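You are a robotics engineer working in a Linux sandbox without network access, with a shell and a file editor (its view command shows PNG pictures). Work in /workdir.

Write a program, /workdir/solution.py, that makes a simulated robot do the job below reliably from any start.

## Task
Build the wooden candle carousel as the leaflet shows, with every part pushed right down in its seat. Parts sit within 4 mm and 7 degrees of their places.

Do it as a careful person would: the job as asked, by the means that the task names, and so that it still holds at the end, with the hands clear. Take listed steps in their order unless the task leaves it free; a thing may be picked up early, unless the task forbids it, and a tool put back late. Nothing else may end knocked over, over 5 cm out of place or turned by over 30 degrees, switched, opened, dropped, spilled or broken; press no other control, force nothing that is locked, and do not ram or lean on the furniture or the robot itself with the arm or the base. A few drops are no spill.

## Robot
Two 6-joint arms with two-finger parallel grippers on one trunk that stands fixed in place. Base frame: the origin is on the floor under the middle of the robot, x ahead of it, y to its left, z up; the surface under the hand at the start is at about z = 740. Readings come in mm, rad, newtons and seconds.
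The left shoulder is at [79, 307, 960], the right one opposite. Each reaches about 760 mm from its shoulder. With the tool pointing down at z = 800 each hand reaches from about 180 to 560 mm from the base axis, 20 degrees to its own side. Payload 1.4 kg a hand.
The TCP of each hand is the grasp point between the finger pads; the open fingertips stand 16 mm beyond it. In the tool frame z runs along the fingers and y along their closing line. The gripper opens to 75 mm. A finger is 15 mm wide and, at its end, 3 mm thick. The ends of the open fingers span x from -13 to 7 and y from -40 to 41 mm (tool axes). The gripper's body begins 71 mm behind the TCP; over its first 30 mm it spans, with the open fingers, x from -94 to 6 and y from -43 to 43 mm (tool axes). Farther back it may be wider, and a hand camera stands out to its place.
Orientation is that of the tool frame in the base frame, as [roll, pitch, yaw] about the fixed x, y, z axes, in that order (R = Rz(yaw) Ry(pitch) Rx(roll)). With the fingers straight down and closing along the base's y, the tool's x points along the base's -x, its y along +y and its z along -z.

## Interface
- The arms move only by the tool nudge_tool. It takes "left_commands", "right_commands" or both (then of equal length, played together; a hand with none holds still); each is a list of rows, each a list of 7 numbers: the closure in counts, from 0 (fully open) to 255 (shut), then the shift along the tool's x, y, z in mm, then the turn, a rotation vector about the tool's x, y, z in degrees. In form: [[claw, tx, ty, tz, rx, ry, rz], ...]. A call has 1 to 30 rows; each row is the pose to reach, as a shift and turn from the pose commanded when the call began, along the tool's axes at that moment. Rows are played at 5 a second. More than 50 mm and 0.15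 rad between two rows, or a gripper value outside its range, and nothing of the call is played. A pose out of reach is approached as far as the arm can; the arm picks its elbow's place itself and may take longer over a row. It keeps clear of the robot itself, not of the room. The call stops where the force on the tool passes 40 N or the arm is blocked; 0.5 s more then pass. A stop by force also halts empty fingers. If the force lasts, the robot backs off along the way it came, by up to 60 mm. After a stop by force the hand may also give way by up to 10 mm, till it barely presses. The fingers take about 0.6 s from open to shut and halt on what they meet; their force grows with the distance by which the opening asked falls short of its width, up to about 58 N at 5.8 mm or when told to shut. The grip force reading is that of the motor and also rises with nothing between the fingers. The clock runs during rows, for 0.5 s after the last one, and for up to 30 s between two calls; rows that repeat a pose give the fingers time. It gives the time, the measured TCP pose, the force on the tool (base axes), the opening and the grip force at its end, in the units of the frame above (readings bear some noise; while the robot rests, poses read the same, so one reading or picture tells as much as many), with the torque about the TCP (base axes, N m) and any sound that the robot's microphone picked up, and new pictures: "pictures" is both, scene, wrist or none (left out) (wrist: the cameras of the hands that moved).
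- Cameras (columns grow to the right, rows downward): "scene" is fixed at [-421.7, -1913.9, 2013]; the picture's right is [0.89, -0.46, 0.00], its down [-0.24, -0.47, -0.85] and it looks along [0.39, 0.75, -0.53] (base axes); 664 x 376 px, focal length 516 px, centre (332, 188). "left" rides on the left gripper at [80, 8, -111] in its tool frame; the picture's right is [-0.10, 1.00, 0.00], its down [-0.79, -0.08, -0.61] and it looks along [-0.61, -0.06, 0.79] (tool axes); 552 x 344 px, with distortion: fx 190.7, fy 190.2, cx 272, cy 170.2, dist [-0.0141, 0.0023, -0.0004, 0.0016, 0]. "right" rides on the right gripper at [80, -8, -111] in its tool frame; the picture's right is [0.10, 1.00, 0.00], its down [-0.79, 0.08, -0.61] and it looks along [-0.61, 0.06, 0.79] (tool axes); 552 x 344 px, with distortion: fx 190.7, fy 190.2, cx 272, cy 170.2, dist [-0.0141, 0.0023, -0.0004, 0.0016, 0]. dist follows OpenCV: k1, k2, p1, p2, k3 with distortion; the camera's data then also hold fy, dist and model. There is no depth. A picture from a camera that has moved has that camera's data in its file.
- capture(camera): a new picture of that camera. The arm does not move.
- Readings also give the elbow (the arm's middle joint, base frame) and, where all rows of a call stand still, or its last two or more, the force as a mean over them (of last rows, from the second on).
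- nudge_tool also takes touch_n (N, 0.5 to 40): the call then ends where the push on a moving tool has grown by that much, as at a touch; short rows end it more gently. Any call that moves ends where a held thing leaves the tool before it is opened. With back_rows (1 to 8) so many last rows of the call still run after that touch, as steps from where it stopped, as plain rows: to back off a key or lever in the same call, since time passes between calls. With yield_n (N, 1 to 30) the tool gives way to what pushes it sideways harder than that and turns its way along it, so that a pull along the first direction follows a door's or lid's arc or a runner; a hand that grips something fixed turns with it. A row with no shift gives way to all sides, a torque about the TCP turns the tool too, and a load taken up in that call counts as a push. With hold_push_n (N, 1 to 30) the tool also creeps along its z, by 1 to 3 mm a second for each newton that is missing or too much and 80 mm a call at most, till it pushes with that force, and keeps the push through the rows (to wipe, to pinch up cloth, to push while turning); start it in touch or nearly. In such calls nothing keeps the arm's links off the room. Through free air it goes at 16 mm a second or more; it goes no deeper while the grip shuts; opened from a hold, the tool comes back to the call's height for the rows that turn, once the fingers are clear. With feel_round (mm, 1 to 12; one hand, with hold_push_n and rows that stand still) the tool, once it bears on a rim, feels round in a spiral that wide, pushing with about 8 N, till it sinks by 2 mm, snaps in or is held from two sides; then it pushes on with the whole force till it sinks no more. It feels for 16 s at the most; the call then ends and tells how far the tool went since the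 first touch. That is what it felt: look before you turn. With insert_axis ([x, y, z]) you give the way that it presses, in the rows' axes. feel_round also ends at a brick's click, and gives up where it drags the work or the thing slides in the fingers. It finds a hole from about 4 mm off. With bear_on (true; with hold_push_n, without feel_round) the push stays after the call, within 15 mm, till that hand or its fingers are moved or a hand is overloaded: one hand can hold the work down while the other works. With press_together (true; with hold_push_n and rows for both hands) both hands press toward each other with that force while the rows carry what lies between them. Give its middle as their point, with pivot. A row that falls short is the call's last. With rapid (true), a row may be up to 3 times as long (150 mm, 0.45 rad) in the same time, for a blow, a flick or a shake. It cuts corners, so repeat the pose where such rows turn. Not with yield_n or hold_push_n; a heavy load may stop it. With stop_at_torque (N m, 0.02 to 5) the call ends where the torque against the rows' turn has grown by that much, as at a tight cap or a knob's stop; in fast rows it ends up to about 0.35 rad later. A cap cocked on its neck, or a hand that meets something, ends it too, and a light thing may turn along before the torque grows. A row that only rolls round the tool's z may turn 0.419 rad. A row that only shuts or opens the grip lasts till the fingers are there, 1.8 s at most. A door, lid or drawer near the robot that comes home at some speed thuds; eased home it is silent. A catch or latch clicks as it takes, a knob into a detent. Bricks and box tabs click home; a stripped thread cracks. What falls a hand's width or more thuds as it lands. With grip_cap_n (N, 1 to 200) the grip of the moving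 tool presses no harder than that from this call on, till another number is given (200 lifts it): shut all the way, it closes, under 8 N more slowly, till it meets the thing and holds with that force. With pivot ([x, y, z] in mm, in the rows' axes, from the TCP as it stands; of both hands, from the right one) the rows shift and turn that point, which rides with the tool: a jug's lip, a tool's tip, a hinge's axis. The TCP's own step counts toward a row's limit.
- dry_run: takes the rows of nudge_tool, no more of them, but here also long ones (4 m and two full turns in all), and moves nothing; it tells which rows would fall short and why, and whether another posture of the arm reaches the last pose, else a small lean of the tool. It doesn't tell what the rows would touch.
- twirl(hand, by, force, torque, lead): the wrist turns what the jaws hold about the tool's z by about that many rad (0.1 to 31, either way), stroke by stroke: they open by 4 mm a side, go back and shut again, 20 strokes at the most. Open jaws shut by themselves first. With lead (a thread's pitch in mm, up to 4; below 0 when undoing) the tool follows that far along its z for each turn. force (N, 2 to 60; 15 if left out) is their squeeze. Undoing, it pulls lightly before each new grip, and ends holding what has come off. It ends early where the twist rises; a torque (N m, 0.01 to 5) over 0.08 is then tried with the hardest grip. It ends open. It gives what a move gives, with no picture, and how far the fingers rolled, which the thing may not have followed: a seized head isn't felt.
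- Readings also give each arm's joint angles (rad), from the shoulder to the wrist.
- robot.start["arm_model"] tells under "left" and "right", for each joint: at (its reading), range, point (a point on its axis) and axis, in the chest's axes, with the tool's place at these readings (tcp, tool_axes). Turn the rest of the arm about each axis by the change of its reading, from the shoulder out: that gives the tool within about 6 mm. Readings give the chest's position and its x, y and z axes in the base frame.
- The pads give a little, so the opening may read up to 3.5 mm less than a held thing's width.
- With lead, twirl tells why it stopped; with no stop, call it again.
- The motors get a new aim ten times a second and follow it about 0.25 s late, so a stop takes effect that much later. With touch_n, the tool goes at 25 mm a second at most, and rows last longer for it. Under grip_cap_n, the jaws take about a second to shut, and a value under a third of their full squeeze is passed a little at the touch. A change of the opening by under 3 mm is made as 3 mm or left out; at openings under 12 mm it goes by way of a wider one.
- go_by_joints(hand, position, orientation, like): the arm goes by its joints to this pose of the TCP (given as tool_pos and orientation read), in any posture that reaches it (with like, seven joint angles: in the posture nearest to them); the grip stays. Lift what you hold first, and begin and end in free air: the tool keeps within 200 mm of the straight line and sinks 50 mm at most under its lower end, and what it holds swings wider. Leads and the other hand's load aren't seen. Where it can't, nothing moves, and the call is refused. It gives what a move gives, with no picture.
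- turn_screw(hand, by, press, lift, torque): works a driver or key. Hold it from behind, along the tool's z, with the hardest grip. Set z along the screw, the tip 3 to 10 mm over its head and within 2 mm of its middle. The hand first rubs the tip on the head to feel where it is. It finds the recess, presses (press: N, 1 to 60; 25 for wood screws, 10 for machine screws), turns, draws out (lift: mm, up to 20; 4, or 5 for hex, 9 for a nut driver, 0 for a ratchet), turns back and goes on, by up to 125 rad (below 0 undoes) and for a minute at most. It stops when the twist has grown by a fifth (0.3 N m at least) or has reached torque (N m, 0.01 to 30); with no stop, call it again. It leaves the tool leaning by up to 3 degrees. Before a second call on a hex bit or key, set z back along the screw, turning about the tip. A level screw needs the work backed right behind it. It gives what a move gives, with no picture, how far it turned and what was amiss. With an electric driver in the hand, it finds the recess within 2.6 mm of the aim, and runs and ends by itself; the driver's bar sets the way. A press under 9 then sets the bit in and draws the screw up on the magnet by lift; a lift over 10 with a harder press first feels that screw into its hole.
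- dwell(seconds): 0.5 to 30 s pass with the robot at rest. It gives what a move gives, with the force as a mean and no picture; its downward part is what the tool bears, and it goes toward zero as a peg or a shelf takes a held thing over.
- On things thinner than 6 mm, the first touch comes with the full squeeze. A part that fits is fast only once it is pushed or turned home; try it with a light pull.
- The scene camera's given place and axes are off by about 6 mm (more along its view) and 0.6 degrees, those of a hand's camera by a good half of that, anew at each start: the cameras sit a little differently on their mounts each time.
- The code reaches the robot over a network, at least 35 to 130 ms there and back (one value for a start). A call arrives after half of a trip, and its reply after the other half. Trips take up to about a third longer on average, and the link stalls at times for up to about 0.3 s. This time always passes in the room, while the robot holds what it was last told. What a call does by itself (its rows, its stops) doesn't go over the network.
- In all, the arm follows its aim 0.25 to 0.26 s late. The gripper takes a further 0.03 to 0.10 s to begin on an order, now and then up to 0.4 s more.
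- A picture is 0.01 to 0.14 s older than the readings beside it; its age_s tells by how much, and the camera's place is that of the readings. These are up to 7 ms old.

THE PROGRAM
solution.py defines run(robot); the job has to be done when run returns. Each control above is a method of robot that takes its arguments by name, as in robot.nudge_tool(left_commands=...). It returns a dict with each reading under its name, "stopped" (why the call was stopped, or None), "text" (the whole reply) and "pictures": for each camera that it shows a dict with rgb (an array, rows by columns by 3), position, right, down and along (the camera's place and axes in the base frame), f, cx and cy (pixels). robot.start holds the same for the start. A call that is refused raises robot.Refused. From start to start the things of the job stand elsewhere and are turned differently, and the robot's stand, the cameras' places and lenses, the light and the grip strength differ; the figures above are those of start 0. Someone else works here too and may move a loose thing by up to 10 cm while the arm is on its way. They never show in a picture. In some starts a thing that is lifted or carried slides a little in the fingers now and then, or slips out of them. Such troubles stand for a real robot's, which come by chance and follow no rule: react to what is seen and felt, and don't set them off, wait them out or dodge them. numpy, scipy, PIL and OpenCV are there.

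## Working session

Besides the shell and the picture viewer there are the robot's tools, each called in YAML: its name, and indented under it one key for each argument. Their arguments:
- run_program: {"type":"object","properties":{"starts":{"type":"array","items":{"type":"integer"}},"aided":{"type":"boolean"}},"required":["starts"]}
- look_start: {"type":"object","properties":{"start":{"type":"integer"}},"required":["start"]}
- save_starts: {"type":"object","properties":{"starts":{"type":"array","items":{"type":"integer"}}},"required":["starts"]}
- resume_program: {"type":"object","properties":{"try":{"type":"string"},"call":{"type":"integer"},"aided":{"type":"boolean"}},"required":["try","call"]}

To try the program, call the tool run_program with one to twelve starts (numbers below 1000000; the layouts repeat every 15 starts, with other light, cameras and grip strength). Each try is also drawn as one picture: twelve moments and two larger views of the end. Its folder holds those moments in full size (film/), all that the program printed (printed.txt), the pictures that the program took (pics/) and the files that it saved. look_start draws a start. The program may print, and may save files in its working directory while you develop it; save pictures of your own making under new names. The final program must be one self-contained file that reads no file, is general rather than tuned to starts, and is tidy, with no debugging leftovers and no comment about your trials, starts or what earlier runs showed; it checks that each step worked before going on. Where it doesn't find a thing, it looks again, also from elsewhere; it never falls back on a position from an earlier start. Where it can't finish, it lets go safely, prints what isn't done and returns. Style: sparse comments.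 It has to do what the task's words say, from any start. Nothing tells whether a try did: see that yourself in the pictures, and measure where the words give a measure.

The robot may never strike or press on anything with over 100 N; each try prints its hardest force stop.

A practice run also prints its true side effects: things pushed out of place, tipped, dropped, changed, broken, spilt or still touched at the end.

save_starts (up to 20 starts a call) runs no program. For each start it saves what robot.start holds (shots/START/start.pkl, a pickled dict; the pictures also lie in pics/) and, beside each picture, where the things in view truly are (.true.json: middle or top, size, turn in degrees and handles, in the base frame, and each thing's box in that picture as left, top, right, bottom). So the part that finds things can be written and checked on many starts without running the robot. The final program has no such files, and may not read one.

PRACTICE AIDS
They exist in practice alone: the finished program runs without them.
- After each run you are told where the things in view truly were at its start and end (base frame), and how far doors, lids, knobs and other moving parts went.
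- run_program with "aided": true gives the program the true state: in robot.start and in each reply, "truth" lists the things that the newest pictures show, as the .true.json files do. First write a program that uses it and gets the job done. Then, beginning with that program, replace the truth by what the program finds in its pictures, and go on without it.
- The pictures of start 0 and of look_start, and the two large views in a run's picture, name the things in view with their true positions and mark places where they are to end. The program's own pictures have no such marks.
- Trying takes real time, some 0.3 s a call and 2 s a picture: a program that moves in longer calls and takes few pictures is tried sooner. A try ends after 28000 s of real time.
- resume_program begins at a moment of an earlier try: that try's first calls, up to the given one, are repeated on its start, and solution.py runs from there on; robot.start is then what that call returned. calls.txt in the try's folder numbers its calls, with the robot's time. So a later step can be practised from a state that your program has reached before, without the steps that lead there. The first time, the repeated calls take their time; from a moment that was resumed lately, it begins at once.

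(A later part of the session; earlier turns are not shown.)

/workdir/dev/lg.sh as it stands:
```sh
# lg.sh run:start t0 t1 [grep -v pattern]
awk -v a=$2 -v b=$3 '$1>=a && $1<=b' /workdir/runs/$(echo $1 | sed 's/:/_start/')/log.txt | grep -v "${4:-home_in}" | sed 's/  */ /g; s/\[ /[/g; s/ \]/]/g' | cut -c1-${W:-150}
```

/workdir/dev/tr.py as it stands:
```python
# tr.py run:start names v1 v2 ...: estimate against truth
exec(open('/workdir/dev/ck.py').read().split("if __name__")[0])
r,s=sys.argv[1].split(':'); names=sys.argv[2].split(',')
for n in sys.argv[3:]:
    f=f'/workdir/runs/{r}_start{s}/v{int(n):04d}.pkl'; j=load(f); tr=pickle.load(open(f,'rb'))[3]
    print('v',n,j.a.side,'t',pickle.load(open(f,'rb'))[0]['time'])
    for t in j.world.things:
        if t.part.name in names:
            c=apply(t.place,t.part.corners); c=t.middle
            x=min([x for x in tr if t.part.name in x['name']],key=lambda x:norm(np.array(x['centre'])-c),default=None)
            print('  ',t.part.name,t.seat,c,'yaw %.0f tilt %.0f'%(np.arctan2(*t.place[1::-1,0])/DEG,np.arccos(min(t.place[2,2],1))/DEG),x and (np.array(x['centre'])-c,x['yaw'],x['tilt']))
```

View /workdir/runs/038_start21/film.png

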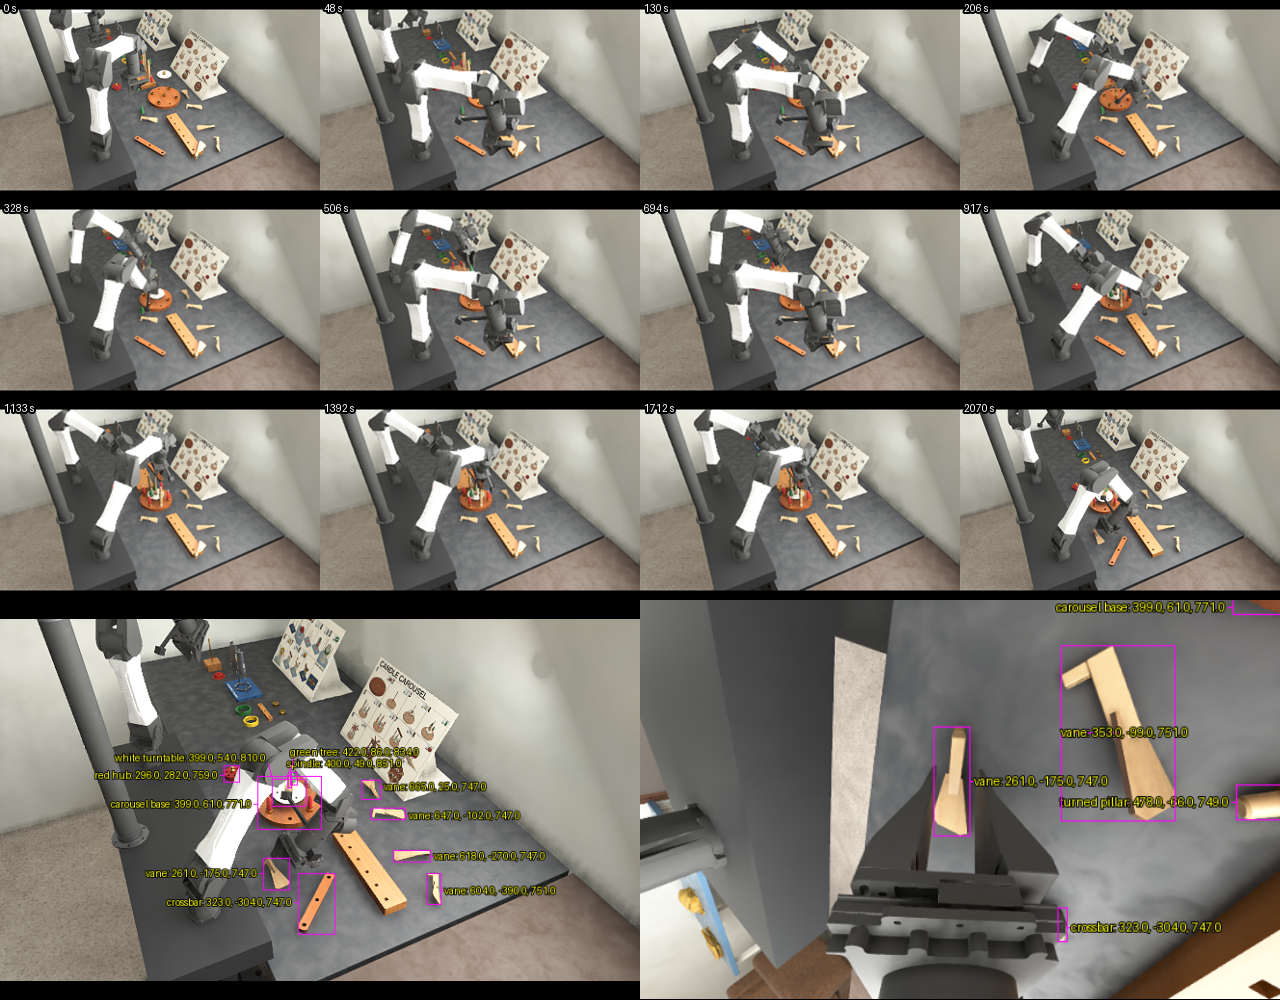

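```bash
cd /workdir; W=170 sh dev/lg.sh 038:21 1100 1800 'home_in\|homed\|  seen\|## ck\|at grasp\|lookout\|resync' | head -220
```

```text
1108.9 see#124 v216 boar 0.60 cros 0.68
1110.8 see#125 v217 boar 0.53 cros 0.66
1118.3 width 23.1 of 24.0
1120.0 see#126 v218 cros* 0.58
1120.0 in hand [0.5 -0. -0.6 0.2 -0.1 -0.4] 23.1
1120.0 seat crossbar [484.6 37.1 879.6] 0.3
1126.9 see#127 v219 rack 0.72 base 0.70 cros* 0.80 pill 0.59 turn 0.73 cand 0.55 cand 0.59 cand 0.63 cand 0.57 tree 0.77 tree 0.78
1133.1 see#128 v220,221 base 0.66 cros* 0.85 spin 0.65 pill 0.61 pill 0.51
1136.3 see#129 v222,223 base 0.66 cros* 0.73 spin 0.61 pill 0.46 pill 0.50
1148.2 sunk [1.3 0.8 -1.7] [0.1 2.3 0.9] Fz 2.1 w 23.1
1149.6 sunk [1.5 1. -6.5] [-0.1 2.7 0.9] Fz 2.4 w 23.1
1150.6 see#130 v224,225 base 0.67 cros* 0.74 spin 0.64 pill 0.52 pill 0.57
1150.6 entered? [0.2 1.5 -5.1] [-0.1 5.5 0.8] Fz 0.6 w 23.1
1162.7 see#131 v226,227 base 0.61 cros* 0.71 spin 0.65 pill 0.53 pill 0.58
1175.7 sunk [2.1 -3.7 0.7] [-0.3 -0.4 -0.2] Fz 3.1 w 23.1
1177.2 sunk [3. -5.7 0.7] [-0.2 -0.5 -0.2] Fz 4.4 w 23.1
1178.2 see#132 v228,229 base 0.52 cros* 0.67 spin 0.58 pill 0.46 pill 0.60
1178.2 entered? [4. -4.8 1.3] [-0.8 -0.8 -0.3] Fz 0.3 w 23.1
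1183.5 see#133 v230,231 base 0.62 cros* 0.67 spin 0.62 pill 0.52 pill 0.58
1190.1 sunk [2.8 -1.2 0.4] [0.1 -0.1 0.5] Fz 2.9 w 23.1
1191.5 sunk [3.8 -3.4 0.3] [0.2 -0.4 0.4] Fz 4.0 w 23.1
1192.6 see#134 v232,233 base 0.63 cros* 0.69 spin 0.59 pill 0.50 pill 0.58
1192.6 entered? [1.3 -2.3 1.1] [0.3 -0.6 -0.7] Fz 0.2 w 23.1
1200.0 see#135 v234,235 base 0.66 cros* 0.66 spin 0.62 pill 0.53 pill 0.60
1209.2 see#136 v236,237 base 0.55 cros* 0.65 spin 0.58 pill 0.48 pill 0.61
1221.0 sunk [2.3 -0.7 -0.4] [-1.2 -0.3 0.3] Fz 2.8 w 23.1
1222.4 sunk [3. -3. -0.4] [-1. -0.5 0.3] Fz 4.0 w 23.1
1223.4 see#137 v238,239 base 0.62 cros* 0.69 spin 0.64 pill 0.53 pill 0.60
1223.4 entered? [1.5 -4.9 2.6] [-1. -0.5 0.6] Fz 0.9 w 23.1
1235.0 see#138 v240,241 base 0.63 cros* 0.63 spin 0.61 pill 0.45 pill 0.59
1244.8 sunk [2.3 -0.3 -0.3] [-0.3 -0.4 -0.] Fz 2.9 w 23.1
1246.2 sunk [1.8 -2.9 -0.4] [-0.1 -0.5 -0.3] Fz 4.0 w 23.1
1247.3 see#139 v242,243 base 0.59 cros* 0.65 spin 0.63 pill 0.44 pill 0.63
1247.3 entered? [4.2 -4.1 0.9] [-0.2 -0.6 0.4] Fz 0.2 w 23.1
1251.5 see#140 v244,245 base 0.59 cros* 0.65 spin 0.61 pill 0.45 pill 0.61
1261.8 see#141 v246,247 base 0.63 cros* 0.67 spin 0.62 pill 0.52 pill 0.60
1267.2 sunk [1. 2. -4.1] [0.2 -0.9 -0.5] Fz 1.7 w 23.1
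1268.6 sunk [0.1 2. -12.2] [-0.3 -0.1 -0.5] Fz 1.1 w 23.1
1269.6 see#142 v248,249 base 0.57 cros* 0.68 spin 0.68 pill 0.51 pill 0.66
1269.6 entered? [0.1 0.7 -10.8] [-0.1 -0.1 -0.3] Fz 0.4 w 23.1
1280.8 see#143 v250,251 base 0.61 cros* 0.63 spin 0.59 pill 0.45 pill 0.64
1289.5 sunk [2.1 0.4 3.2] [-1.7 0.5 -0.8] Fz 3.4 w 23.1
1290.9 sunk [2.1 -0.5 -1.4] [-1.8 0.9 -0.9] Fz 3.5 w 23.1
1291.9 see#144 v252,253 base 0.58 cros* 0.67 spin 0.63 pill 0.52 pill 0.59
1291.9 entered? [2.4 -1.2 -1.1] [-1.9 1. -1.2] Fz 0.2 w 23.1
1304.7 see#145 v254,255 base 0.54 cros* 0.65 spin 0.63 pill 0.47 pill 0.64
1316.4 sunk [4.1 -1.6 5.8] [-1.9 -1.1 0.1] Fz 4.2 w 23.1
1317.8 sunk [5.6 -5.2 5.9] [-1.8 -1.2 0.1] Fz 5.2 w 23.1
1318.9 see#146 v256,257 base 0.56 cros* 0.63 spin 0.60 pill 0.54 pill 0.61
1318.9 entered? [4.4 -4.2 6.7] [-2. -1.4 0.2] Fz 0.5 w 23.1
1331.5 see#147 v258,259 base 0.59 cros* 0.63 spin 0.61 pill 0.47 pill 0.65
1343.2 sunk [4.8 -4.8 11.5] [0. -0.9 0.5] Fz 5.2 w 23.1
1344.7 sunk [6.4 -5.5 12.] [0.2 -0.8 0.5] Fz 6.2 w 23.1
1345.7 see#148 v260,261 base 0.59 cros* 0.65 spin 0.60 pill 0.52 pill 0.64
1345.7 entered? [3.9 -3.3 10.8] [-0.4 -0.2 0.6] Fz 0.7 w 23.1
1358.2 see#149 v262,263 base 0.59 cros* 0.64 spin 0.62 pill 0.50 pill 0.64
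1369.9 sunk [4.6 -5.1 9.7] [-0.5 0.4 -0.3] Fz 4.9 w 23.1
1371.3 sunk [5.8 -6.4 10.8] [-0.3 0.3 -0.2] Fz 5.9 w 23.1
1372.4 see#150 v264,265 base 0.60 cros* 0.61 spin 0.64 pill 0.50 pill 0.66
1372.4 entered? [5.1 -6.4 11.9] [-0. 0.3 0.] Fz 0.3 w 23.1
1385.0 see#151 v266,267 base 0.56 cros* 0.61 spin 0.60 pill 0.54 pill 0.62
1396.7 sunk [5.7 -5.6 11.9] [0.3 1.8 0.1] Fz 5.0 w 23.1
1398.1 sunk [9.1 -7.3 12.7] [0.7 2.1 0.2] Fz 6.4 w 23.1
1399.1 see#152 v268,269 base 0.62 cros* 0.60 spin 0.62 pill 0.55 pill 0.62
1399.1 entered? [8.1 -4.1 13.1] [0.4 2.1 0.8] Fz 0.5 w 23.1
1411.7 see#153 v270,271 base 0.60 cros* 0.62 spin 0.65 pill 0.50 pill 0.64
1423.5 sunk [4.6 -7.2 12.6] [0.4 0.8 -0.3] Fz 5.3 w 23.1
1424.9 sunk [6.1 -8.4 14.1] [0.9 0.9 -0.4] Fz 6.3 w 23.1
1426.0 see#154 v272,273 base 0.64 cros* 0.65 spin 0.62 pill 0.53 pill 0.61
1426.0 entered? [6.5 -6.7 14.9] [0.9 1.2 0.1] Fz 0.4 w 23.1
1438.7 see#155 v274,275 base 0.64 cros* 0.64 spin 0.62 pill 0.50 pill 0.65
1450.5 sunk [3.3 -6. 14.7] [0.8 -0.6 -0.] Fz 5.9 w 23.1
1452.0 sunk [6.1 -7.1 16.1] [1.4 -0.5 0.2] Fz 6.7 w 23.1
1453.0 see#156 v276,277 base 0.64 cros* 0.65 spin 0.63 pill 0.56 pill 0.65
1453.0 entered? [4.1 -4.5 16.1] [1.2 0. 0.5] Fz 0.8 w 23.1
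1465.6 see#157 v278,279 base 0.62 cros* 0.69 spin 0.66 pill 0.56 pill 0.61
1475.8 see#158 v280,281 base 0.63 cros* 0.73 spin 0.61 pill 0.64 pill 0.61
1487.3 see#159 v282,283 base 0.62 cros* 0.67 spin 0.65 pill 0.63 pill 0.54
1500.2 sunk [5.6 -1. 13.2] [0.4 0.3 0.3] Fz 5.3 w 23.1
1501.7 sunk [6.5 -2.2 12.9] [0.5 0.3 0.4] Fz 6.3 w 23.1
1502.9 see#160 v284,285 base 0.60 cros* 0.68 spin 0.66 pill 0.65 pill 0.62
1502.9 entered? [4.4 -1.3 12.9] [0. 0.1 0.6] Fz 0.9 w 23.1
1506.9 TROUBLE Trouble("the hole wasn't found")
1508.6 see#161 v286 cros* 0.69
1512.6 seat crossbar [487. 37.5 880.] 0.3
1517.7 see#162 v287 rack 0.68 base 0.68 cros* 0.81 pill 0.58 turn 0.74 cand 0.56 cand 0.59 cand 0.69 cand 0.54 tree 0.68 tree 0.87 tree 0.80
1523.9 see#163 v288,289 base 0.73 cros* 0.76 spin 0.72 pill 0.58 pill 0.53
1535.4 see#164 v290,291 base 0.73 cros* 0.75 spin 0.69 pill 0.56 pill 0.54
1546.2 see#165 v292,293 base 0.65 cros* 0.76 spin 0.73 pill 0.54 pill 0.56
1555.7 sunk [0.4 -0.2 -4.] [-0. 0.8 0.2] Fz 2.0 w 23.1
1557.2 sunk [0.4 0.7 -9.4] [-0.3 1.3 0.2] Fz 1.6 w 23.1
1558.2 see#166 v294,295 base 0.66 cros* 0.79 spin 0.78 pill 0.56 pill 0.60
1558.2 entered? [0.5 0.5 -10.7] [-0.2 1.4 0.4] Fz -0.3 w 23.1
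1565.8 see#167 v296,297 base 0.63 cros* 0.73 spin 0.75 pill 0.52 pill 0.61
1574.0 see#168 v298,299 base 0.64 cros* 0.75 spin 0.67 pill 0.53 pill 0.58
1576.4 sunk [0.5 0.1 -1.2] [-1.4 0.5 0.1] Fz 2.8 w 23.1
1577.8 sunk [-0. 1.1 -7.6] [-1.9 1.3 0.2] Fz 2.3 w 23.1
1578.8 see#169 v300,301 base 0.63 cros* 0.72 spin 0.68 pill 0.56 pill 0.58
1578.8 entered? [0.5 -0.5 -5.] [-1.5 0.6 -0.4] Fz 0.7 w 23.1
1583.8 see#170 v302,303 base 0.63 cros* 0.74 spin 0.69 pill 0.55 pill 0.58
1587.1 sunk [0.5 1.7 1.4] [-0.6 0.4 0.1] Fz 3.2 w 23.1
1588.5 sunk [2.3 0.9 1.] [-0.2 0.3 0.3] Fz 3.6 w 23.1
1589.6 see#171 v304,305 base 0.60 cros* 0.75 spin 0.69 pill 0.53 pill 0.64
1589.6 entered? [3.2 1.1 4.] [0.3 0.3 0.4] Fz 0.5 w 23.1
1593.5 see#172 v306,307 base 0.61 cros* 0.73 spin 0.67 pill 0.52 pill 0.59
1598.9 sunk [2.1 -1.1 2.2] [-0.6 0.3 0.1] Fz 3.1 w 23.1
1600.3 sunk [3.2 -0.7 2.4] [0.1 0.6 0.2] Fz 3.9 w 23.1
1601.4 see#173 v308,309 base 0.64 cros* 0.73 spin 0.69 pill 0.53 pill 0.63
1601.4 entered? [3.1 0.2 3.4] [0.2 0.6 0.4] Fz 0.4 w 23.1
1613.7 see#174 v310,311 base 0.63 cros* 0.71 spin 0.73 pill 0.53 pill 0.62
1625.3 sunk [0.7 -2. 1.8] [-0.4 -0.1 -0.1] Fz 2.8 w 23.1
1626.8 sunk [3.8 -2.1 1.9] [0.2 0. 0.2] Fz 3.7 w 23.1
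1627.8 see#175 v312,313 base 0.63 cros* 0.71 spin 0.60 pill 0.49 pill 0.61
1627.8 entered? [0.1 -4.3 3.2] [0.5 -0.3 -0.4] Fz 0.2 w 23.1
1631.9 see#176 v314,315 base 0.64 cros* 0.73 spin 0.68 pill 0.42 pill 0.61
1641.4 sunk [2.7 -1. 3.1] [0. 0.7 0.1] Fz 3.3 w 23.1
1642.8 sunk [2.6 -3. 3.1] [0.1 0.5 -0.] Fz 4.3 w 23.1
1643.9 see#177 v316,317 base 0.61 cros* 0.71 spin 0.56 pill 0.60 pill 0.63
1643.9 entered? [3.8 -0.4 3.4] [0.3 0.5 0.4] Fz 0.2 w 23.1
1650.0 see#178 v318,319 base 0.63 cros* 0.72 spin 0.62 pill 0.47 pill 0.57
1659.8 sunk [2.1 0.8 1.2] [-0.3 -0.2 0.] Fz 2.9 w 23.1
1661.2 sunk [2.7 1.3 1.] [0.2 0.2 0.1] Fz 3.8 w 23.1
1662.3 see#179 v320,321 base 0.64 cros* 0.68 spin 0.66 pill 0.57 pill 0.68
1662.3 entered? [0.8 0.2 2.9] [0.7 0.1 -0.1] Fz 0.3 w 23.1
1674.4 see#180 v322,323 base 0.65 cros* 0.71 spin 0.62 pill 0.51 pill 0.55
1676.8 sunk [1.3 -1. 1.] [-0.1 0.1 0.] Fz 2.8 w 23.1
1678.2 sunk [2.6 -1.8 1.1] [0.1 -0.1 0.] Fz 3.8 w 23.1
1679.3 see#181 v324,325 base 0.65 cros* 0.70 spin 0.59 pill 0.56 pill 0.63
1679.3 entered? [2.8 -1.5 3.] [0.7 -0.4 0.3] Fz 0.3 w 23.1
1685.5 see#182 v326,327 base 0.64 cros* 0.71 spin 0.69 pill 0.55 pill 0.63
1687.8 sunk [0.8 -2.1 1.3] [-0.1 0.2 0.1] Fz 2.8 w 23.1
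1689.2 sunk [2.8 -2.6 1.4] [0.3 0.4 0.2] Fz 4.0 w 23.1
1690.3 see#183 v328,329 base 0.63 cros* 0.69 spin 0.61 pill 0.52 pill 0.59
1690.3 entered? [0.2 -2.5 2.5] [0.5 0.6 0.] Fz 0.4 w 23.1
1702.6 see#184 v330,331 base 0.63 cros* 0.71 spin 0.69 pill 0.48 pill 0.60
1707.1 sunk [3.6 -0.2 2.3] [0.7 0.5 0.6] Fz 3.2 w 23.1
1708.5 sunk [4.1 -0.9 2.1] [0.7 0.4 0.6] Fz 4.1 w 23.1
1709.5 see#185 v332,333 base 0.62 cros* 0.74 spin 0.63 pill 0.56 pill 0.61
1709.5 entered? [4.2 -0.2 3.2] [0.7 0.2 0.9] Fz 0.3 w 23.1
1711.5 TROUBLE Trouble("the hole wasn't found")
1713.2 see#186 v334 cros* 0.66
1713.2 seat crossbar [486. 38.2 880.3] engaged
1715.8 see#187 v335,336 base 0.62 cros* 0.72 spin 0.68 pill 0.61 pill 0.62
1718.7 pressed [0.2 0.2 3.5] [0.5 0.4 -0.2] Fz 10.5 w 23.1
1720.0 see#188 v337,338 base 0.66 cros* 0.71 spin 0.67 pill 0.64 pill 0.63
1720.0 eased [0.9 -0.7 9.4] [6.2 -0.3 -0.6] Fz 0.6 w 23.1
1723.4 pressed [-3.9 -0.9 2.2] [-0.4 -0.2 -0.6] Fz 12.7 w 23.1
1724.6 see#189 v339,340 base 0.65 cros* 0.74 spin 0.74 pill 0.58 pill 0.52
1724.6 eased [-2.1 0.1 9.] [6.3 -0.5 -0.6] Fz 0.8 w 23.1
1724.6 TROUBLE Trouble('out of reach')
1727.1 see#190 v341 cros* 0.69
1727.1 seat crossbar [485.3 37.9 880.3] engaged
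1730.2 see#191 v342,343 base 0.71 cros* 0.75 spin 0.77 pill 0.58 pill 0.54
1733.0 pressed [-1.3 0.5 2.1] [-0.2 0.3 -0.2] Fz 10.8 w 23.1
1734.2 see#192 v344,345 base 0.68 cros* 0.78 spin 0.74 pill 0.55 pill 0.54
1734.2 eased [-1. 0.5 7.2] [5.4 0.2 -0.4] Fz 1.3 w 23.1
1734.2 TROUBLE Trouble('out of reach')
1736.8 see#193 v346 cros* 0.74
1736.8 set down crossbar [338.4 66.4 740.] 1.9
1746.2 see#194 v347 base 0.06 cros* 0.50
1746.2 look for base [485.9 38. 757.7]
1746.2 found 0 0.46 [387.5 54.2 757.1]
1763.5 see#195 v348 base 0.10
1774.1 see#196 v349 base 0.09
1791.0 see#197 v350 base 0.08
1791.0 forgotten
1791.0 TROUBLE Trouble('a thing had to be looked for')
1800.0 see#198 v351 cros* 0.80
1800.0 set down crossbar [436. 51.6 740.] 0.6
```

```bash
cd /workdir; cat src/75_seat.py
```

```text
# ---------------------------------------------------------------- seating

TRIES = 1.2 * np.array([(0, 0), (0, 0), (-1, 0), (1, 0), (0, 1), (0, -1), (-2, 0), (2, 0)])


def towards(A, B, count):
    return list(moved(A, np.linspace(0, 1, count + 1)[1:, None] * offset(B, A)))


class Unfit(Trouble):
    """The thing can't be seated as it lies in the hand."""


class Fitting:
    """Brings the thing in one hand into a seat, while the other hand's camera watches from the side."""

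    def __init__(self, job, thing, step, seat):
        self.job, self.world, self.thing, self.arm, self.step, self.seat = job, job.world, thing, thing.holder, step, seat
        self.holder, = job.mounted(step.holder)
        self.tip = TIPS.get(thing.part, ORIGIN)

    def goal(self, above=0.0):
        return shifted(self.holder.place @ self.seat, UP * above)

    def tool(self, place):
        return place @ inv(self.thing.local)

    def post_lookout(self, place):
        poses = self.tool(np.array([place, self.goal(), self.goal(self.step.lift)]))
        sights = apply(self.goal(4), (self.step.mouths[:, None] + 7 * ring(1, 1)).reshape(-1, 3))
        screens = [t.body for t in self.world.things if t.seat is not None]
        self.job.post_lookout(self.arm, np.r_[poses, poses[1:2] @ BACK], sights, screens)
        self.watch()

    def look(self):
        views = [arm.view() for arm in (self.arm.other, self.arm) if arm is self.arm or not is_parked(arm)]
        guides = [t for part in self.step.guides for t in self.job.mounted(part) if t is not self.thing]
        return self.job.see(views, [self.thing, *guides])

    def watch(self):
        if self.job.has_lost(self.arm):
            raise Trouble("the thing has left the hand")
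        scores = self.look()
        if scores.get(self.thing, 1) < 0.15 or scores.get(self.holder, 1) < self.holder.least:
            raise Trouble("the thing or its holder isn't where it should be")

    def ease_and_watch(self):
        self.arm.relax()
        self.world.loosen(self.thing, 0.4 * IN_HAND, sway(self.thing)[1])
        for pillar in self.job.mounted(PILLAR) * (self.thing.part is CROSSBAR):
            self.world.loosen(pillar, 0.3 * sway(pillar)[0])
        self.watch()

    def press(self, places, forces):
        """Leads the thing through these places, pushing with these forces."""
        places, forces = np.array([*places, places[-1]]), np.array([*forces, forces[-1]])
        Q, slack = self.arm.solve(self.tool(places), 2)
        if slack.min() < 0:
            raise Trouble("out of reach")
        self.arm.follow(Q, (apply(places, self.tip), forces))

    def tried_off(self, k):
        side = unit(self.arm.place[:3, 1] * [1, 1, 0])
        return TRIES[k] @ [np.cross(side, UP), side]

    def line_up(self, point, mouth):
        """Holds a point of the thing just over a mouth, which is a pose that each look corrects."""
        arm, thing = self.arm, self.thing
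        for look in range(4):
            T, before = shifted(mouth(), UP * 5) @ pose(-point), apply(thing.place, point)
            if not look or norm(offset(T, thing.place) * [0.005, 0.005, 0.003, 1, 1, 1]) > 0.045:
                arm.move(arm.line(self.tool(T), 8))
            arm.home_in(apply(thing.local, point), mouth()[:3, 3], 4, 0.4)
            #D self.where("   homed", mouth() @ pose(-point), point)
            if look == 3 or look and norm((apply(thing.place, point) - before) * [1, 1, 0.3]) < 2:
                return
            self.watch()
            #D self.where("   seen", mouth() @ pose(-point), point)

    def has_entered(self, point, mouth):
        """Looks whether a point of the thing has sunk into a mouth. If not, lifts it again."""
        self.ease_and_watch()
        #D self.where("   entered?", mouth() @ pose(-point), point)
        sunk_by = mouth()[:3, 3] - apply(self.thing.place, point)
        if sunk_by[2] > 3 and norm(sunk_by[:2]) < 8:
            return True
        self.arm.move(self.arm.line(shifted(self.arm.place, UP * max(6 + sunk_by[2], 3)), 4))
        return False

    def slip_in(self):
        """Leans a peg so that its edge dips into the hole, slides it to the wall and stands it up."""
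        arm, thing, (angle, lead, push) = self.arm, self.thing, PEGS[self.thing.part]

        def leaning(way, shift, by):
            return moved(self.goal(self.step.depth), np.r_[shift, np.cross(UP, way) * by])

        side = unit(self.tool(self.goal())[:3, 1] * [1, 1, 0])
        T = self.tool(np.array([leaning(s * side, UP * z - s * side * lead, angle) for s in (1, -1) for z in (5, -2)]))
        Q, slack = arm.solve(T)
        room = Room(self.world, arm)
        merit = np.min([room.fingers(T, arm.opening) + 4, room.body(T), room.links(Q), 100 * slack], 0).reshape(2, 2).min(1)
        way = side * (1, -1)[merit.argmax()]
        angle *= 0.6 if merit.max() < 3 else 1
        self.post_lookout(leaning(way, UP * 5, angle))
        for k in range(len(TRIES)):
            self.line_up(ORIGIN, lambda: leaning(way, self.tried_off(k) - way * lead, angle))
            level = self.goal(self.step.depth)[2, 3]
            if arm.feel_down(thing.local[:3, 3], level - np.array([1, 3, 5])):
                off = self.tried_off(k) + UP * np.clip(thing.place[2, 3] - level, -3, 1)
                touching, dipped, upright, inside = (leaning(way, off + shift, by) for shift, by in (
                    (-way * lead, angle), (0.5 * way - 0.5 * UP, angle), (-2.5 * UP, 0), (-6.5 * UP, 0)))
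                #D self.where("   touch", leaning(way, -way * lead, angle))
                self.press(towards(touching, dipped, 4), [0.18 * j * way - UP * push for j in range(1, 5)])
                #D self.where("   slid", leaning(way, ORIGIN, angle))
                self.press(towards(dipped, upright, 6) + towards(upright, inside, 2),
                           [0.12 * max(5 - j, 0) * way - UP * push for j in range(8)])
            if self.has_entered(ORIGIN, lambda: self.goal(self.step.depth)):
                return
        raise Trouble("the hole wasn't found")

    def peck(self, point, mouth):
        """Lowers a point of the thing into a mouth; where it doesn't sink, tries round about."""
        arm, thing = self.arm, self.thing
        for k in range(len(TRIES)):
            self.line_up(point, lambda: shifted(mouth(), self.tried_off(k)))
            level = mouth()[2, 3]
            for depth in (3, 7):
                arm.lower(apply(thing.local, point), level - depth, 3)
                #D self.where("   sunk", mouth() @ pose(-point), point)
            if -4.5 < apply(thing.place, point)[2] - level < -1.8:
                self.press([shifted(thing.place, -UP * 2.5)], [-UP * 2.5])
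                #D self.where("   pushed", mouth() @ pose(-point), point)
            if self.has_entered(point, mouth):
                return
        raise Trouble("the hole wasn't found")

    def span_pillars(self):
        """Brings the crossbar, which is on the spindle, over the peg near the hand and then over the far one."""
        end = np.sign(inv(self.thing.local)[0, 3])
        pillars = sorted(self.job.mounted(PILLAR), key=lambda t: norm(t.middle - apply(self.thing.place, 78 * end * EX)))

        def on_peg(k):
            tip = apply(pillars[k].place, UP * 151)
            along = unit((tip - pillars[1 - k].place[:3, 3]) * [1, 1, 0]) * end * (-1) ** k
            return pose(tip, np.array([along, np.cross(UP, along), UP]).T) @ turn(EY, end * 11 / 156)

        self.peck(78 * end * EX, lambda: on_peg(0))
        self.peck(-78 * end * EX, lambda: on_peg(1))

    def enter(self):
        part = self.thing.part
        if part in PEGS:
            self.slip_in()
        else:
            self.post_lookout(self.goal(self.step.depth + 5))
            if part is VANE:
                self.peck(self.tip, self.goal)
            else:
                spindle, = self.job.mounted(SPINDLE)
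                self.peck(ORIGIN, lambda: pose(apply(spindle.place, UP * 189), self.goal()[:3, :3]))
        if part is CROSSBAR:
            self.span_pillars()
        if part in PEGS or part is VANE:
            self.world.loosen(self.holder, [0, 0, 0, 0, 0, 0.1 * (self.holder.part in WHEELS)])
            self.world.pin(self.thing, self.holder, self.seat, [0.7, 0.7, 999, 99, 99, 99])

    def push_home(self):
        """Brings a thing that has entered its seat right down."""
        arm, thing, step = self.arm, self.thing, self.step
        if thing.place[2, 3] > self.goal(30)[2, 3]:
            arm.move(arm.line(self.tool(self.goal(6)), 8))
        for k in range(3):
            down = self.goal(-1.5)
            count = int(abs(thing.place[2, 3] - down[2, 3]) / 4) + 1
            rock = [moved(down, np.r_[0, 0, 0, 0.025 * k * d]) for d in (EX, EY, -EX, -EY)] * bool(k)
            with contextlib.suppress(Stopped):
                self.press(towards(thing.place, down, count) + rock + [down] * 2,
                           [-UP * (1.5 + k)] * count + [-UP * step.push * (1 + 0.4 * k)] * (2 + len(rock)))
            #D self.where("   pressed", self.goal())
            self.ease_and_watch()
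            #D self.where("   eased", self.goal())
            proud = thing.place[2, 3] - self.goal()[2, 3]
            if proud < 2 + 0.3 * k:
                return
        if proud > step.depth - 3:
            raise Trouble("it didn't go in")

    def release(self):
        """Lets go and sees whether the thing sits right."""
        job, world, thing = self.job, self.world, self.thing
        world.hand_over(thing, self.holder)
        world.loosen(thing, [0.7, 0.7, 1, 0.02, 0.02, 0.03 * bool(thing.part.turns)])
        thing.seat = min(job.free_seats(self.step), key=lambda k: norm((self.step.seats[k] - self.seat)[:3, 3]))
        thing.releases += 1
        job.let_go(self.arm, opening_for(thing.width))
        if self.look().get(thing, 1) < 0.3 and job.look_for(thing, []) and thing.seat is None:
            raise Trouble("it has left its seat")
        #D self.where("  released", self.goal())
        if not sits_in(thing, self.goal(), 2 + 0.5 * thing.releases):
            thing.seat = None
            raise Trouble("it doesn't sit right")
        play = 0.4 + 0.6 * np.array(SWAY.get(thing.part, [0] * 6)[:3])
        world.pin(thing, self.holder, self.seat, np.r_[play, 0.02, 0.02, 0.05 if thing.part is VANE else 99])


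def sits_in(thing, seat, slack):
    """Whether the thing stands in this seat, and is proud of it by no more than slack."""
    L = inv(seat) @ thing.place
    twisted = L[0, 0] < 0.97 if thing.part is VANE else abs(L[0, 0]) < 0.99 and thing.part is CROSSBAR
    return norm(L[:2, 3]) < (9 if seat[2, 3] > TABLE + 100 else 6) and -10 < L[2, 3] < slack and L[2, 2] > 0.985 and not twisted


class Fitter(Handler):
    """Knows the seats, and which of them are taken."""

    def mounted(self, part):
        return [t for t in self.world.all(part) if t.seat is not None or part is BASE]

    def free_seats(self, step):
        return [k for k in range(len(step.seats)) if all(t.seat != k for t in self.mounted(step.part))]

    def open_seats(self, step):
        """All ways in which a part could sit in a free seat, in its holder's frame, and their costs. Far seats come first."""
        holder, = self.mounted(step.holder)
        free = np.array([step.seats[k] for k in self.free_seats(step)])
        near = -(holder.place @ free)[:, 0, 3] * (step.holder is BASE)
        return (free[:, None] @ step.turns).reshape(-1, 4, 4), np.repeat((near - near.min()) / 12, len(step.turns))

    def entered_seat(self, thing, step):
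        """The free seat that the thing has entered, if any."""
        holder, = self.mounted(step.holder)
        for k in self.free_seats(step):
            if sits_in(thing, holder.place @ step.seats[k], {CROSSBAR: 16.6}.get(step.part, step.depth) - 3):
                turns = step.seats[k] @ step.turns
                return turns[np.argmax((holder.place @ turns)[:, :3, 0] @ thing.place[:3, 0])]

    def seat(self, thing, step):
        """Brings the thing in a hand to the seat that suits its grip best, pushes it home and lets go."""
        arm, (holder,) = thing.holder, self.mounted(step.holder)
        seat = self.entered_seat(thing, step)
        if seat is None:
            self.get_clear(arm)
            seats, cost = self.open_seats(step)
            cost = cost + self.goal_costs(arm, thing, holder.place @ seats, step)
            if not np.isfinite(cost).any():
                raise Unfit
            fitting = Fitting(self, thing, step, seats[cost.argmin()])
            #D note("seat", thing.part.name, fitting.goal()[:3, 3], round(cost.min(), 1))
            self.approach(arm, fitting.tool(fitting.goal(step.lift)), fitting.goal()[:3, 3])
            if self.goal_costs(arm, thing, fitting.goal()[None], step, 0.02)[0] == np.inf:
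                raise Trouble("the seat doesn't suit the grip any more")
            self.travel(arm, fitting.tool(fitting.goal(step.lift)))
            fitting.enter()
        else:
            fitting = Fitting(self, thing, step, seat)
            #D note("seat", thing.part.name, fitting.goal()[:3, 3], "engaged")
            fitting.post_lookout(thing.place)
        fitting.push_home()
        fitting.release()
```

```bash
cd /workdir; export OMP_NUM_THREADS=1 OPENBLAS_NUM_THREADS=1; W=170 sh dev/lg.sh 038:21 690 1125 'home_in\|homed\|  seen\|## ck\|at grasp\|lookout\|resync\|see#' | head -120; python3 dev/tr.py 038:21 crossbar,pillar,spindle,base 219 224 228 232 248 252 260 284 294 300 304 332 337 344 347 | cut -c1-250
```

```text
 703.6 width 12.7 of 13.7
 705.2 in hand [-0.1 -0.6 0.3 -0.6 -0.6 -0.1] 12.7
 705.2 seat candle [546. 83.2 759.3] 1.1
 747.8 touch [0.5 -0.1 1.5] [-0.4 -1. -0.1] Fz 3.3 w 12.7
 749.6 slid [-0.2 1. -0.4] [0.2 0.2 0.] Fz 4.6 w 12.7
 753.1 entered? [-0.9 0.3 -9.7] [0.1 0.5 0.2] Fz 0.2 w 12.7
 754.9 pressed [-0.7 -0. 1.7] [0.2 0.1 -0.1] Fz 11.0 w 12.7
 756.1 eased [1.8 -0.3 1.] [0.1 0.2 -0.6] Fz 0.4 w 12.7
 760.4 released [1. -0.5 -0.6] [0.5 -0.1 -0.6] Fz -2.1 w 30.7
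 760.4 direct right c5.4 w14 at [2. -6. 57.] tilt 67->67 from [534. 194. 742.] to [541. -15. 759.]
 760.4 grasp candle right c5.4 w14 at [2. -6. 57.] tilt 67->67 from [534. 194. 742.] to [541. -15. 759.]
 801.2 width 12.9 of 13.7
 802.8 in hand [0.2 -1.3 2. 5.1 1.3 -0.1] 12.7
 806.1 seat candle [539.6 -16. 759.5] 1.8
 826.3 REPLY ['the right forearm leant on something, up to 6 N']
 833.6 REPLY ['the right forearm leant on something, up to 4 N']
 854.5 touch [0.3 1. 0.3] [1.8 -0.6 0.2] Fz 1.7 w 12.7
 856.2 REPLY ['the right forearm leant on something, up to 6 N']
 856.2 slid [2. 1.7 -3.1] [0.3 -0. 0.3] Fz 1.1 w 12.7
 857.8 REPLY ['the right forearm leant on something, up to 8 N']
 858.8 REPLY ['the right forearm leant on something, up to 6 N']
 858.8 entered? [-0.6 0. -4.9] [2.2 -5.1 1.2] Fz -1.7 w 12.7
 860.5 REPLY ['the right forearm leant on something, up to 7 N']
 860.5 pressed [-1.7 -0.7 10.] [1.5 -3.2 0.1] Fz 9.3 w 12.7
 861.8 REPLY ['the right forearm leant on something, up to 6 N']
 861.8 eased [8.5 -3.2 42.2] [9.9 -6.4 -1.7] Fz 5.3 w 12.7
 861.8 TROUBLE Trouble('out of reach')
 864.0 seat candle [539.6 -16.2 759.6] 1.6
 903.6 touch [0.2 -1.9 0.6] [1.7 -1.2 -0.7] Fz 1.7 w 12.7
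 905.2 slid [0.2 0.9 -6.9] [-0.6 0.2 0.] Fz 2.8 w 12.7
 908.7 entered? [-1.3 0.6 -10.9] [-1. -0.1 0.2] Fz 0.1 w 12.7
 910.9 pressed [-1.2 -0.1 -1.7] [-0. 0.5 -0.5] Fz 8.9 w 12.7
 912.1 eased [0. 0.2 0.] [0.2 0.5 -0.5] Fz 0.8 w 12.7
 916.6 released [0.9 -0.4 -0.3] [-0.1 -0.1 -0.5] Fz -1.7 w 30.7
 916.6 direct left c0.6 w14 at [0. -1. 46.] tilt 45->45 from [493. 407. 743.] to [431. 91. 760.]
 916.6 grasp candle left c0.6 w14 at [0. -1. 46.] tilt 45->45 from [493. 407. 743.] to [431. 91. 760.]
 931.5 look for rack [513.6 299.5 750.9]
 931.5 found 0 0.38 [500.6 244.7 753.8]
 951.7 TROUBLE Trouble('a thing had to be looked for')
 954.0 direct left c0.6 w14 at [0. -1. 46.] tilt 43->45 from [550. 361. 742.] to [431. 91. 760.]
 954.0 grasp candle left c0.6 w14 at [0. -1. 46.] tilt 43->45 from [550. 361. 742.] to [431. 91. 760.]
 963.1 TROUBLE Trouble("the grasp doesn't suit")
 966.6 direct left c0.6 w14 at [1. -1. 46.] tilt 43->45 from [486. 361. 744.] to [431. 91. 760.]
 966.6 grasp candle left c0.6 w14 at [1. -1. 46.] tilt 43->45 from [486. 361. 744.] to [431. 91. 760.]
 993.0 width 12.8 of 13.7
 994.6 in hand [-1.5 0.8 2.3 -6.7 -4.6 2.3] 12.8
 994.6 seat candle [430.9 90.8 759.6] 0.3
1024.9 touch [-1.5 -1.2 -2.2] [0.8 0.9 0.2] Fz 3.2 w 12.7
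1026.6 slid [-0.7 -1.4 -3.2] [-0.3 -0. -0.2] Fz 2.5 w 12.7
1030.0 entered? [-0.8 -0.8 -10.8] [-0.1 1.5 -1.] Fz -0.4 w 12.7
1032.2 pressed [-0.5 1.4 0.7] [0.4 -0.3 -0.3] Fz 14.2 w 12.7
1033.5 eased [0.1 -0.2 -0.3] [0. -0.3 -0.5] Fz -1.7 w 12.7
1037.9 released [0.3 0.1 -0.4] [0.6 -0. -0.5] Fz -3.4 w 30.7
1037.9 direct left c0.6 w14 at [1. -1. 46.] tilt 35->38 from [544. 347. 744.] to [423. -7. 759.]
1037.9 grasp candle left c0.6 w14 at [1. -1. 46.] tilt 35->38 from [544. 347. 744.] to [423. -7. 759.]
1060.2 width 12.8 of 13.7
1061.8 in hand [-0.2 -0.7 -0.4 -1.3 -0.5 0.2] 12.8
1061.8 seat candle [423.1 -7.2 759.2] 0.0
1084.5 touch [-0.1 0.5 0.7] [0.5 0.3 0.1] Fz 3.9 w 12.7
1086.1 slid [-0.7 -0.1 -0.1] [0.2 -0. 0.1] Fz 0.1 w 12.7
1089.6 entered? [0.4 0.1 -10.7] [1.6 0.1 -0.2] Fz -0.1 w 12.7
1091.8 pressed [-1.5 2.7 -0.9] [0.9 -0.7 0.1] Fz 6.1 w 12.7
1093.0 eased [0.1 -0.1 -0.4] [0.5 -0.5 -0.] Fz -0.5 w 12.7
1097.4 released [0.9 0.4 -0.2] [-0.7 -0.1 -0.] Fz -2.6 w 30.7
1097.4 direct right c2.4 w24 at [51. 0. 19.] tilt 30->30 from [297. -267. 740.] to [484. 37. 880.]
1097.4 grasp crossbar right c2.4 w24 at [51. 0. 19.] tilt 30->30 from [297. -267. 740.] to [484. 37. 880.]
1118.3 width 23.1 of 24.0
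1120.0 in hand [0.5 -0. -0.6 0.2 -0.1 -0.4] 23.1
1120.0 seat crossbar [484.6 37.1 879.6] 0.3
v 219 right t 1126.9
   base None [485.3  37.7 756.9] yaw 85 tilt 0 (array([-13.3,  17.3,   1.1]), -92.0, 0)
   spindle 0 [487.   37.9 838. ] yaw -153 tilt 1 (array([-15. ,  16.1,   1. ]), -125.0, 0)
   pillar 0 [491.4 106.9 820.5] yaw -78 tilt 6 (array([-26.4,  17.1,   5.5]), -103.0, 11)
   pillar 1 [479.5 -39.8 820.7] yaw -95 tilt 0 (array([-10.5,  16.8,   0.3]), -92.0, 0)
   crossbar None [485.3  33.7 950.3] yaw -95 tilt 0 (array([-15.3,  17.3,   0.7]), -92.0, 1)
v 224 left t 1150.6
   base None [485.3  37.1 757.1] yaw 85 tilt 1 (array([-13.3,  17.9,   0.9]), -92.0, 0)
   spindle 0 [485.8  37.1 838.2] yaw -158 tilt 0 (array([-13.8,  16.9,   0.8]), -125.0, 0)
   pillar 0 [490.8 108.5 821. ] yaw -78 tilt 4 (array([-25.8,  15.5,   5. ]), -103.0, 11)
   pillar 1 [480.  -40.1 820.7] yaw -94 tilt 0 (array([-11. ,  17.1,   0.3]), -92.0, 0)
   crossbar None [485.2  38.  934.9] yaw -94 tilt 3 (array([-13.2,  16. ,   0.1]), -92.0, 0)
v 228 left t 1178.2
   base None [484.6  37.6 757. ] yaw 86 tilt 1 (array([-12.6,  17.4,   1. ]), -92.0, 0)
   spindle 0 [485.4  37.7 838.1] yaw -158 tilt 0 (array([-11.4,  18.3,   0.9]), -125.0, 2)
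   pillar 0 [491.5 108.9 820.7] yaw -77 tilt 4 (array([-26.5,  15.1,   5.3]), -103.0, 10)
   pillar 1 [479.6 -39.5 820.8] yaw -94 tilt 0 (array([-10.6,  16.5,   0.2]), -92.0, 0)
   crossbar None [492.3  39.3 910.1] yaw -95 tilt 4 (array([-15.3,  19.7,  -1.1]), -92.0, 3)
v 232 left t 1192.6
   base None [485.5  37.3 757. ] yaw 85 tilt 1 (array([-13.5,  17.7,   1. ]), -92.0, 0)
   spindle 0 [486.6  38.1 838.1] yaw -145 tilt 1 (array([-12.6,  17.9,   0.9]), -126.0, 2)
   pillar 0 [492.5 108.9 820.4] yaw -75 tilt 4 (array([-26.5,  15.1,   5.6]), -103.0, 10)
   pillar 1 [480.2 -39.9 820.9] yaw -94 tilt 0 (array([-10.2,  17.9,   1.1]), -92.0, 2)
   crossbar None [490.5  41.7 911. ] yaw -94 tilt 5 (array([-13.5,  16.3,  -1. ]), -92.0, 4)
v 248 left t 1269.6
   base None [485.4  37.3 757.4] yaw 86 tilt 1 (array([-13.4,  16.7,   0.6]), -92.0, 0)
   spindle 0 [486.7  37.5 838.5] yaw -145 tilt 1 (array([-14.7,  16.5,   0.5]), -126.0, 0)
   pillar 0 [491.7 109.5 820.4] yaw -76 tilt 4 (array([-25.7,  15.5,   4.6]), -103.0, 9)
   pillar 1 [480.2 -39.9 821.3] yaw -96 tilt 0 (array([-12.2,  16.9,   0.7]), -92.0, 0)
   crossbar None [484.8  37.7 898. ] yaw -95 tilt 4 (array([-13.8,  17.3,   0. ]), -93.0, 4)
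v 252 left t 1291.9
   base None [485.4  36.9 757.6] yaw 86 tilt 1 (array([-13.4,  17.1,   0.4]), -92.0, 0)
   spindle 0 [483.9  34.1 838.7] yaw -142 tilt 2 (array([-12.9,  16.9,   0.3]), -126.0, 3)
   pillar 0 [490.6 109.3 820.7] yaw -75 tilt 3 (array([-24.6,  15.7,   4.3]), -103.0, 9)
   pillar 1 [479.9 -44.2 821.2] yaw -92 tilt 3 (array([-11.9,  17.2,   0.8]), -93.0, 3)
   crossbar None [484.8  28.9 899.4] yaw -95 tilt 2 (array([-13.8,  18.1,  -0.4]), -93.0, 2)
v 260 left t 1345.7
   base None [485.2  36.8 757.6] yaw 86 tilt 1 (array([-13.2,  17.2,   0.4]), -92.0, 0)
   spindle 0 [484.1  34.7 838.7] yaw -143 tilt 2 (array([-11.1,  17.3,   0.3]), -126.0, 2)
   pillar 0 [490.7 109.3 820.5] yaw -75 tilt 3 (array([-22.7,  16.7,   4.5]), -103.0, 8)
   pillar 1 [480.  -40.8 821.3] yaw -100 tilt 0 (array([-11. ,  17.8,   0.7]), -90.0, 1)
   crossbar None [489.6  31.1 909.1] yaw -94 tilt 4 (array([-13.6,  17.9,  -0.1]), -91.0, 4)
v 284 left t 1502.9
   base None [486.   37.9 757.3] yaw 85 tilt 0 (array([-14. ,  16.1,   0.7]), -92.0, 0)
   spindle 0 [487.   40.5 838.5] yaw -146 tilt 2 (array([-13. ,  16.5,   0.5]), -127.0, 3)
   pillar 0 [494.7 115.1 819. ] yaw -76 tilt 2 (array([-20.7,  16.9,   2. ]), -103.0, 0)
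   pillar 1 [481.9 -36.4 821.7] yaw -170 tilt 2 (array([-11.9,  17.4,   0.3]), -92.0, 4)
   crossbar None [492.3  40.9 909.7] yaw -96 tilt 4 (array([-15.3,  19.1,  -0.7]), -94.0, 4)
v 294 left t 1558.2
   base None [486.   36.8 757.2] yaw 86 tilt 0 (array([-14. ,  17.2,   0.8]), -92.0, 0)
   spindle 0 [487.8  37.2 838.4] yaw -146 tilt 1 (array([-13.8,  16.8,   0.6]), -127.0, 1)
   pillar 0 [494.4 114.2 818.7] yaw -76 tilt 2 (array([-20.4,  17.8,   2.3]), -103.0, 0)
   pillar 1 [480.2 -40.3 821.7] yaw -168 tilt 0 (array([-11.2,  17.3,  -0.7]), -92.0, 0)
   crossbar None [489.   37.7 928.9] yaw -94 tilt 2 (array([-14. ,  18.3,   0.1]), -92.0, 1)
v 300 left t 1578.8
   base None [485.8  37.7 757.3] yaw 85 tilt 0 (array([-13.8,  16.3,   0.7]), -92.0, 0)
   spindle 0 [487.   37.3 838.5] yaw -146 tilt 1 (array([-13. ,  17.7,   0.5]), -127.0, 1)
   pillar 0 [494.5 114.8 818.9] yaw -76 tilt 2 (array([-20.5,  17.2,   2.1]), -103.0, 0)
   pillar 1 [480.1 -39.6 821.8] yaw -168 tilt 0 (array([-10.1,  16.6,   0.2]), -92.0, 1)
   crossbar None [487.1  39.5 902.8] yaw -94 tilt 3 (array([-13.1,  16.5,   0.2]), -92.0, 2)
v 304 left t 1589.6
   base None [485.6  37.9 757.4] yaw 86 tilt 0 (array([-13.6,  16.1,   0.6]), -92.0, 0)
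   spindle 0 [487.8  38.2 838.6] yaw -146 tilt 1 (array([-13.8,  17.8,   0.4]), -127.0, 2)
   pillar 0 [493.9 115.  818.9] yaw -76 tilt 2 (array([-19.9,  17. ,   2.1]), -103.0, 0)
   pillar 1 [480.4 -38.7 821.9] yaw -168 tilt 0 (array([-11.4,  16.7,   0.1]), -93.0, 2)
   crossbar None [487.5  40.5 898.9] yaw -96 tilt 4 (array([-13.5,  17.5,   1.1]), -93.0, 4)
v 332 left t 1709.5
   base None [485.4  37.7 757.7] yaw 86 tilt 0 (array([-13.4,  16.3,   0.3]), -92.0, 0)
   spindle 0 [487.3  40.3 838.9] yaw -150 tilt 2 (array([-13.3,  16.7,   0.1]), -126.0, 3)
   pillar 0 [493.8 115.8 819.1] yaw -76 tilt 2 (array([-18.8,  17.2,   2.9]), -103.0, 1)
   pillar 1 [480.5 -37.6 822.3] yaw 172 tilt 1 (array([-10.5,  16.6,  -0.3]), -101.0, 3)
   crossbar None [490.   43.2 897.7] yaw -95 tilt 5 (array([-14. ,  16.8,   0.3]), -93.0, 5)
v 337 left t 1720.0
   base None [484.9  38.1 757.7] yaw 86 tilt 0 (array([-12.9,  15.9,   0.3]), -92.0, 0)
   spindle 0 [486.6  40.5 838.8] yaw -150 tilt 2 (array([-13.6,  13.5,   0.2]), -126.0, 1)
   pillar 0 [493.3 115.9 819. ] yaw -76 tilt 2 (array([-19.3,  15.1,   3. ]), -103.0, 2)
   pillar 1 [480.1 -36.7 822.3] yaw 172 tilt 2 (array([-11.1,  13.7,  -0.3]), -104.0, 0)
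   crossbar None [486.2  38.4 892.5] yaw -95 tilt 1 (array([-13.2,  16.6,   4.5]), -93.0, 6)
v 344 left t 1734.2
   base None [485.6  38.3 757.7] yaw 86 tilt 0 (array([-13.6,  15.7,   0.3]), -92.0, 0)
   spindle 0 [486.5  36.8 838.8] yaw -150 tilt 1 (array([-14.5,  17.2,   0.2]), -126.0, 0)
   pillar 0 [493.9 114.6 819.1] yaw -76 tilt 2 (array([-18.9,  17.4,   1.9]), -103.0, 0)
   pillar 1 [479.2 -40.3 822.1] yaw 174 tilt 1 (array([-10.2,  16.3,  -0.1]), -104.0, 1)
   crossbar None [485.7  35.3 890.3] yaw -95 tilt 1 (array([-14.7,  17.7,   4.7]), -92.0, 5)
v 347 right t 1746.2
   base None [485.9  38.  757.7] yaw 86 tilt 0 (array([-106.9,   28. ,    0.3]), -101.0, 0)
   spindle 0 [486.6  37.2 838.8] yaw -150 tilt 1 (array([-113.6,   28.8,    0.2]), -135.0, 4)
   pillar 0 [494.1 115.  819.1] yaw -76 tilt 2 (array([-105.1,   28. ,    2.9]), -112.0, 5)
   pillar 1 [479.9 -40.4 822.2] yaw 174 tilt 1 (array([-119.9,   30.4,   -0.2]), -109.0, 4)
   crossbar None [379.8  57.6 891.3] yaw -101 tilt 9 (array([-10.8,  10.4,   0.7]), -100.0, 9)
```

```bash
cd /workdir; export OMP_NUM_THREADS=1 OPENBLAS_NUM_THREADS=1; cat dev/mm.py | head -40; ls runs/038_start21 | grep -c jpg; python3 dev/mm.py 3 038:21:130 038:21:132 038:21:134 038:21:142 038:21:144 038:21:148 038:21:160 038:21:166 038:21:171
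```

```text
import sys,cv2,numpy as np,glob
# m.py run:n:x:y:half ... (tag h for lookout)
ims=[]
for a in sys.argv[2:]:
    r,s,n,*b=a.split(':'); t='h' if n[0]=='h' else 's'; n=int(n.strip('h'))
    im=cv2.imread(f'/workdir/runs/{r}_start{s}/{t}{n:04d}.jpg')
    if b: x,y,h=map(int,b); im=im[max(y-h,0):y+h,max(x-h,0):x+h]
    else: im=im[:,208:896]
    im=cv2.resize(im,(450,450),interpolation=cv2.INTER_AREA if im.shape[0]>450 else cv2.INTER_CUBIC); cv2.putText(im,a,(3,16),0,.5,(0,255,255),1); ims.append(im)
c=int(sys.argv[1]); ims+=[ims[0]*0]*(-len(ims)%c)
cv2.imwrite('/workdir/v/a.png',np.vstack([np.hstack(ims[i:i+c]) for i in range(0,len(ims),c)]))
344
```

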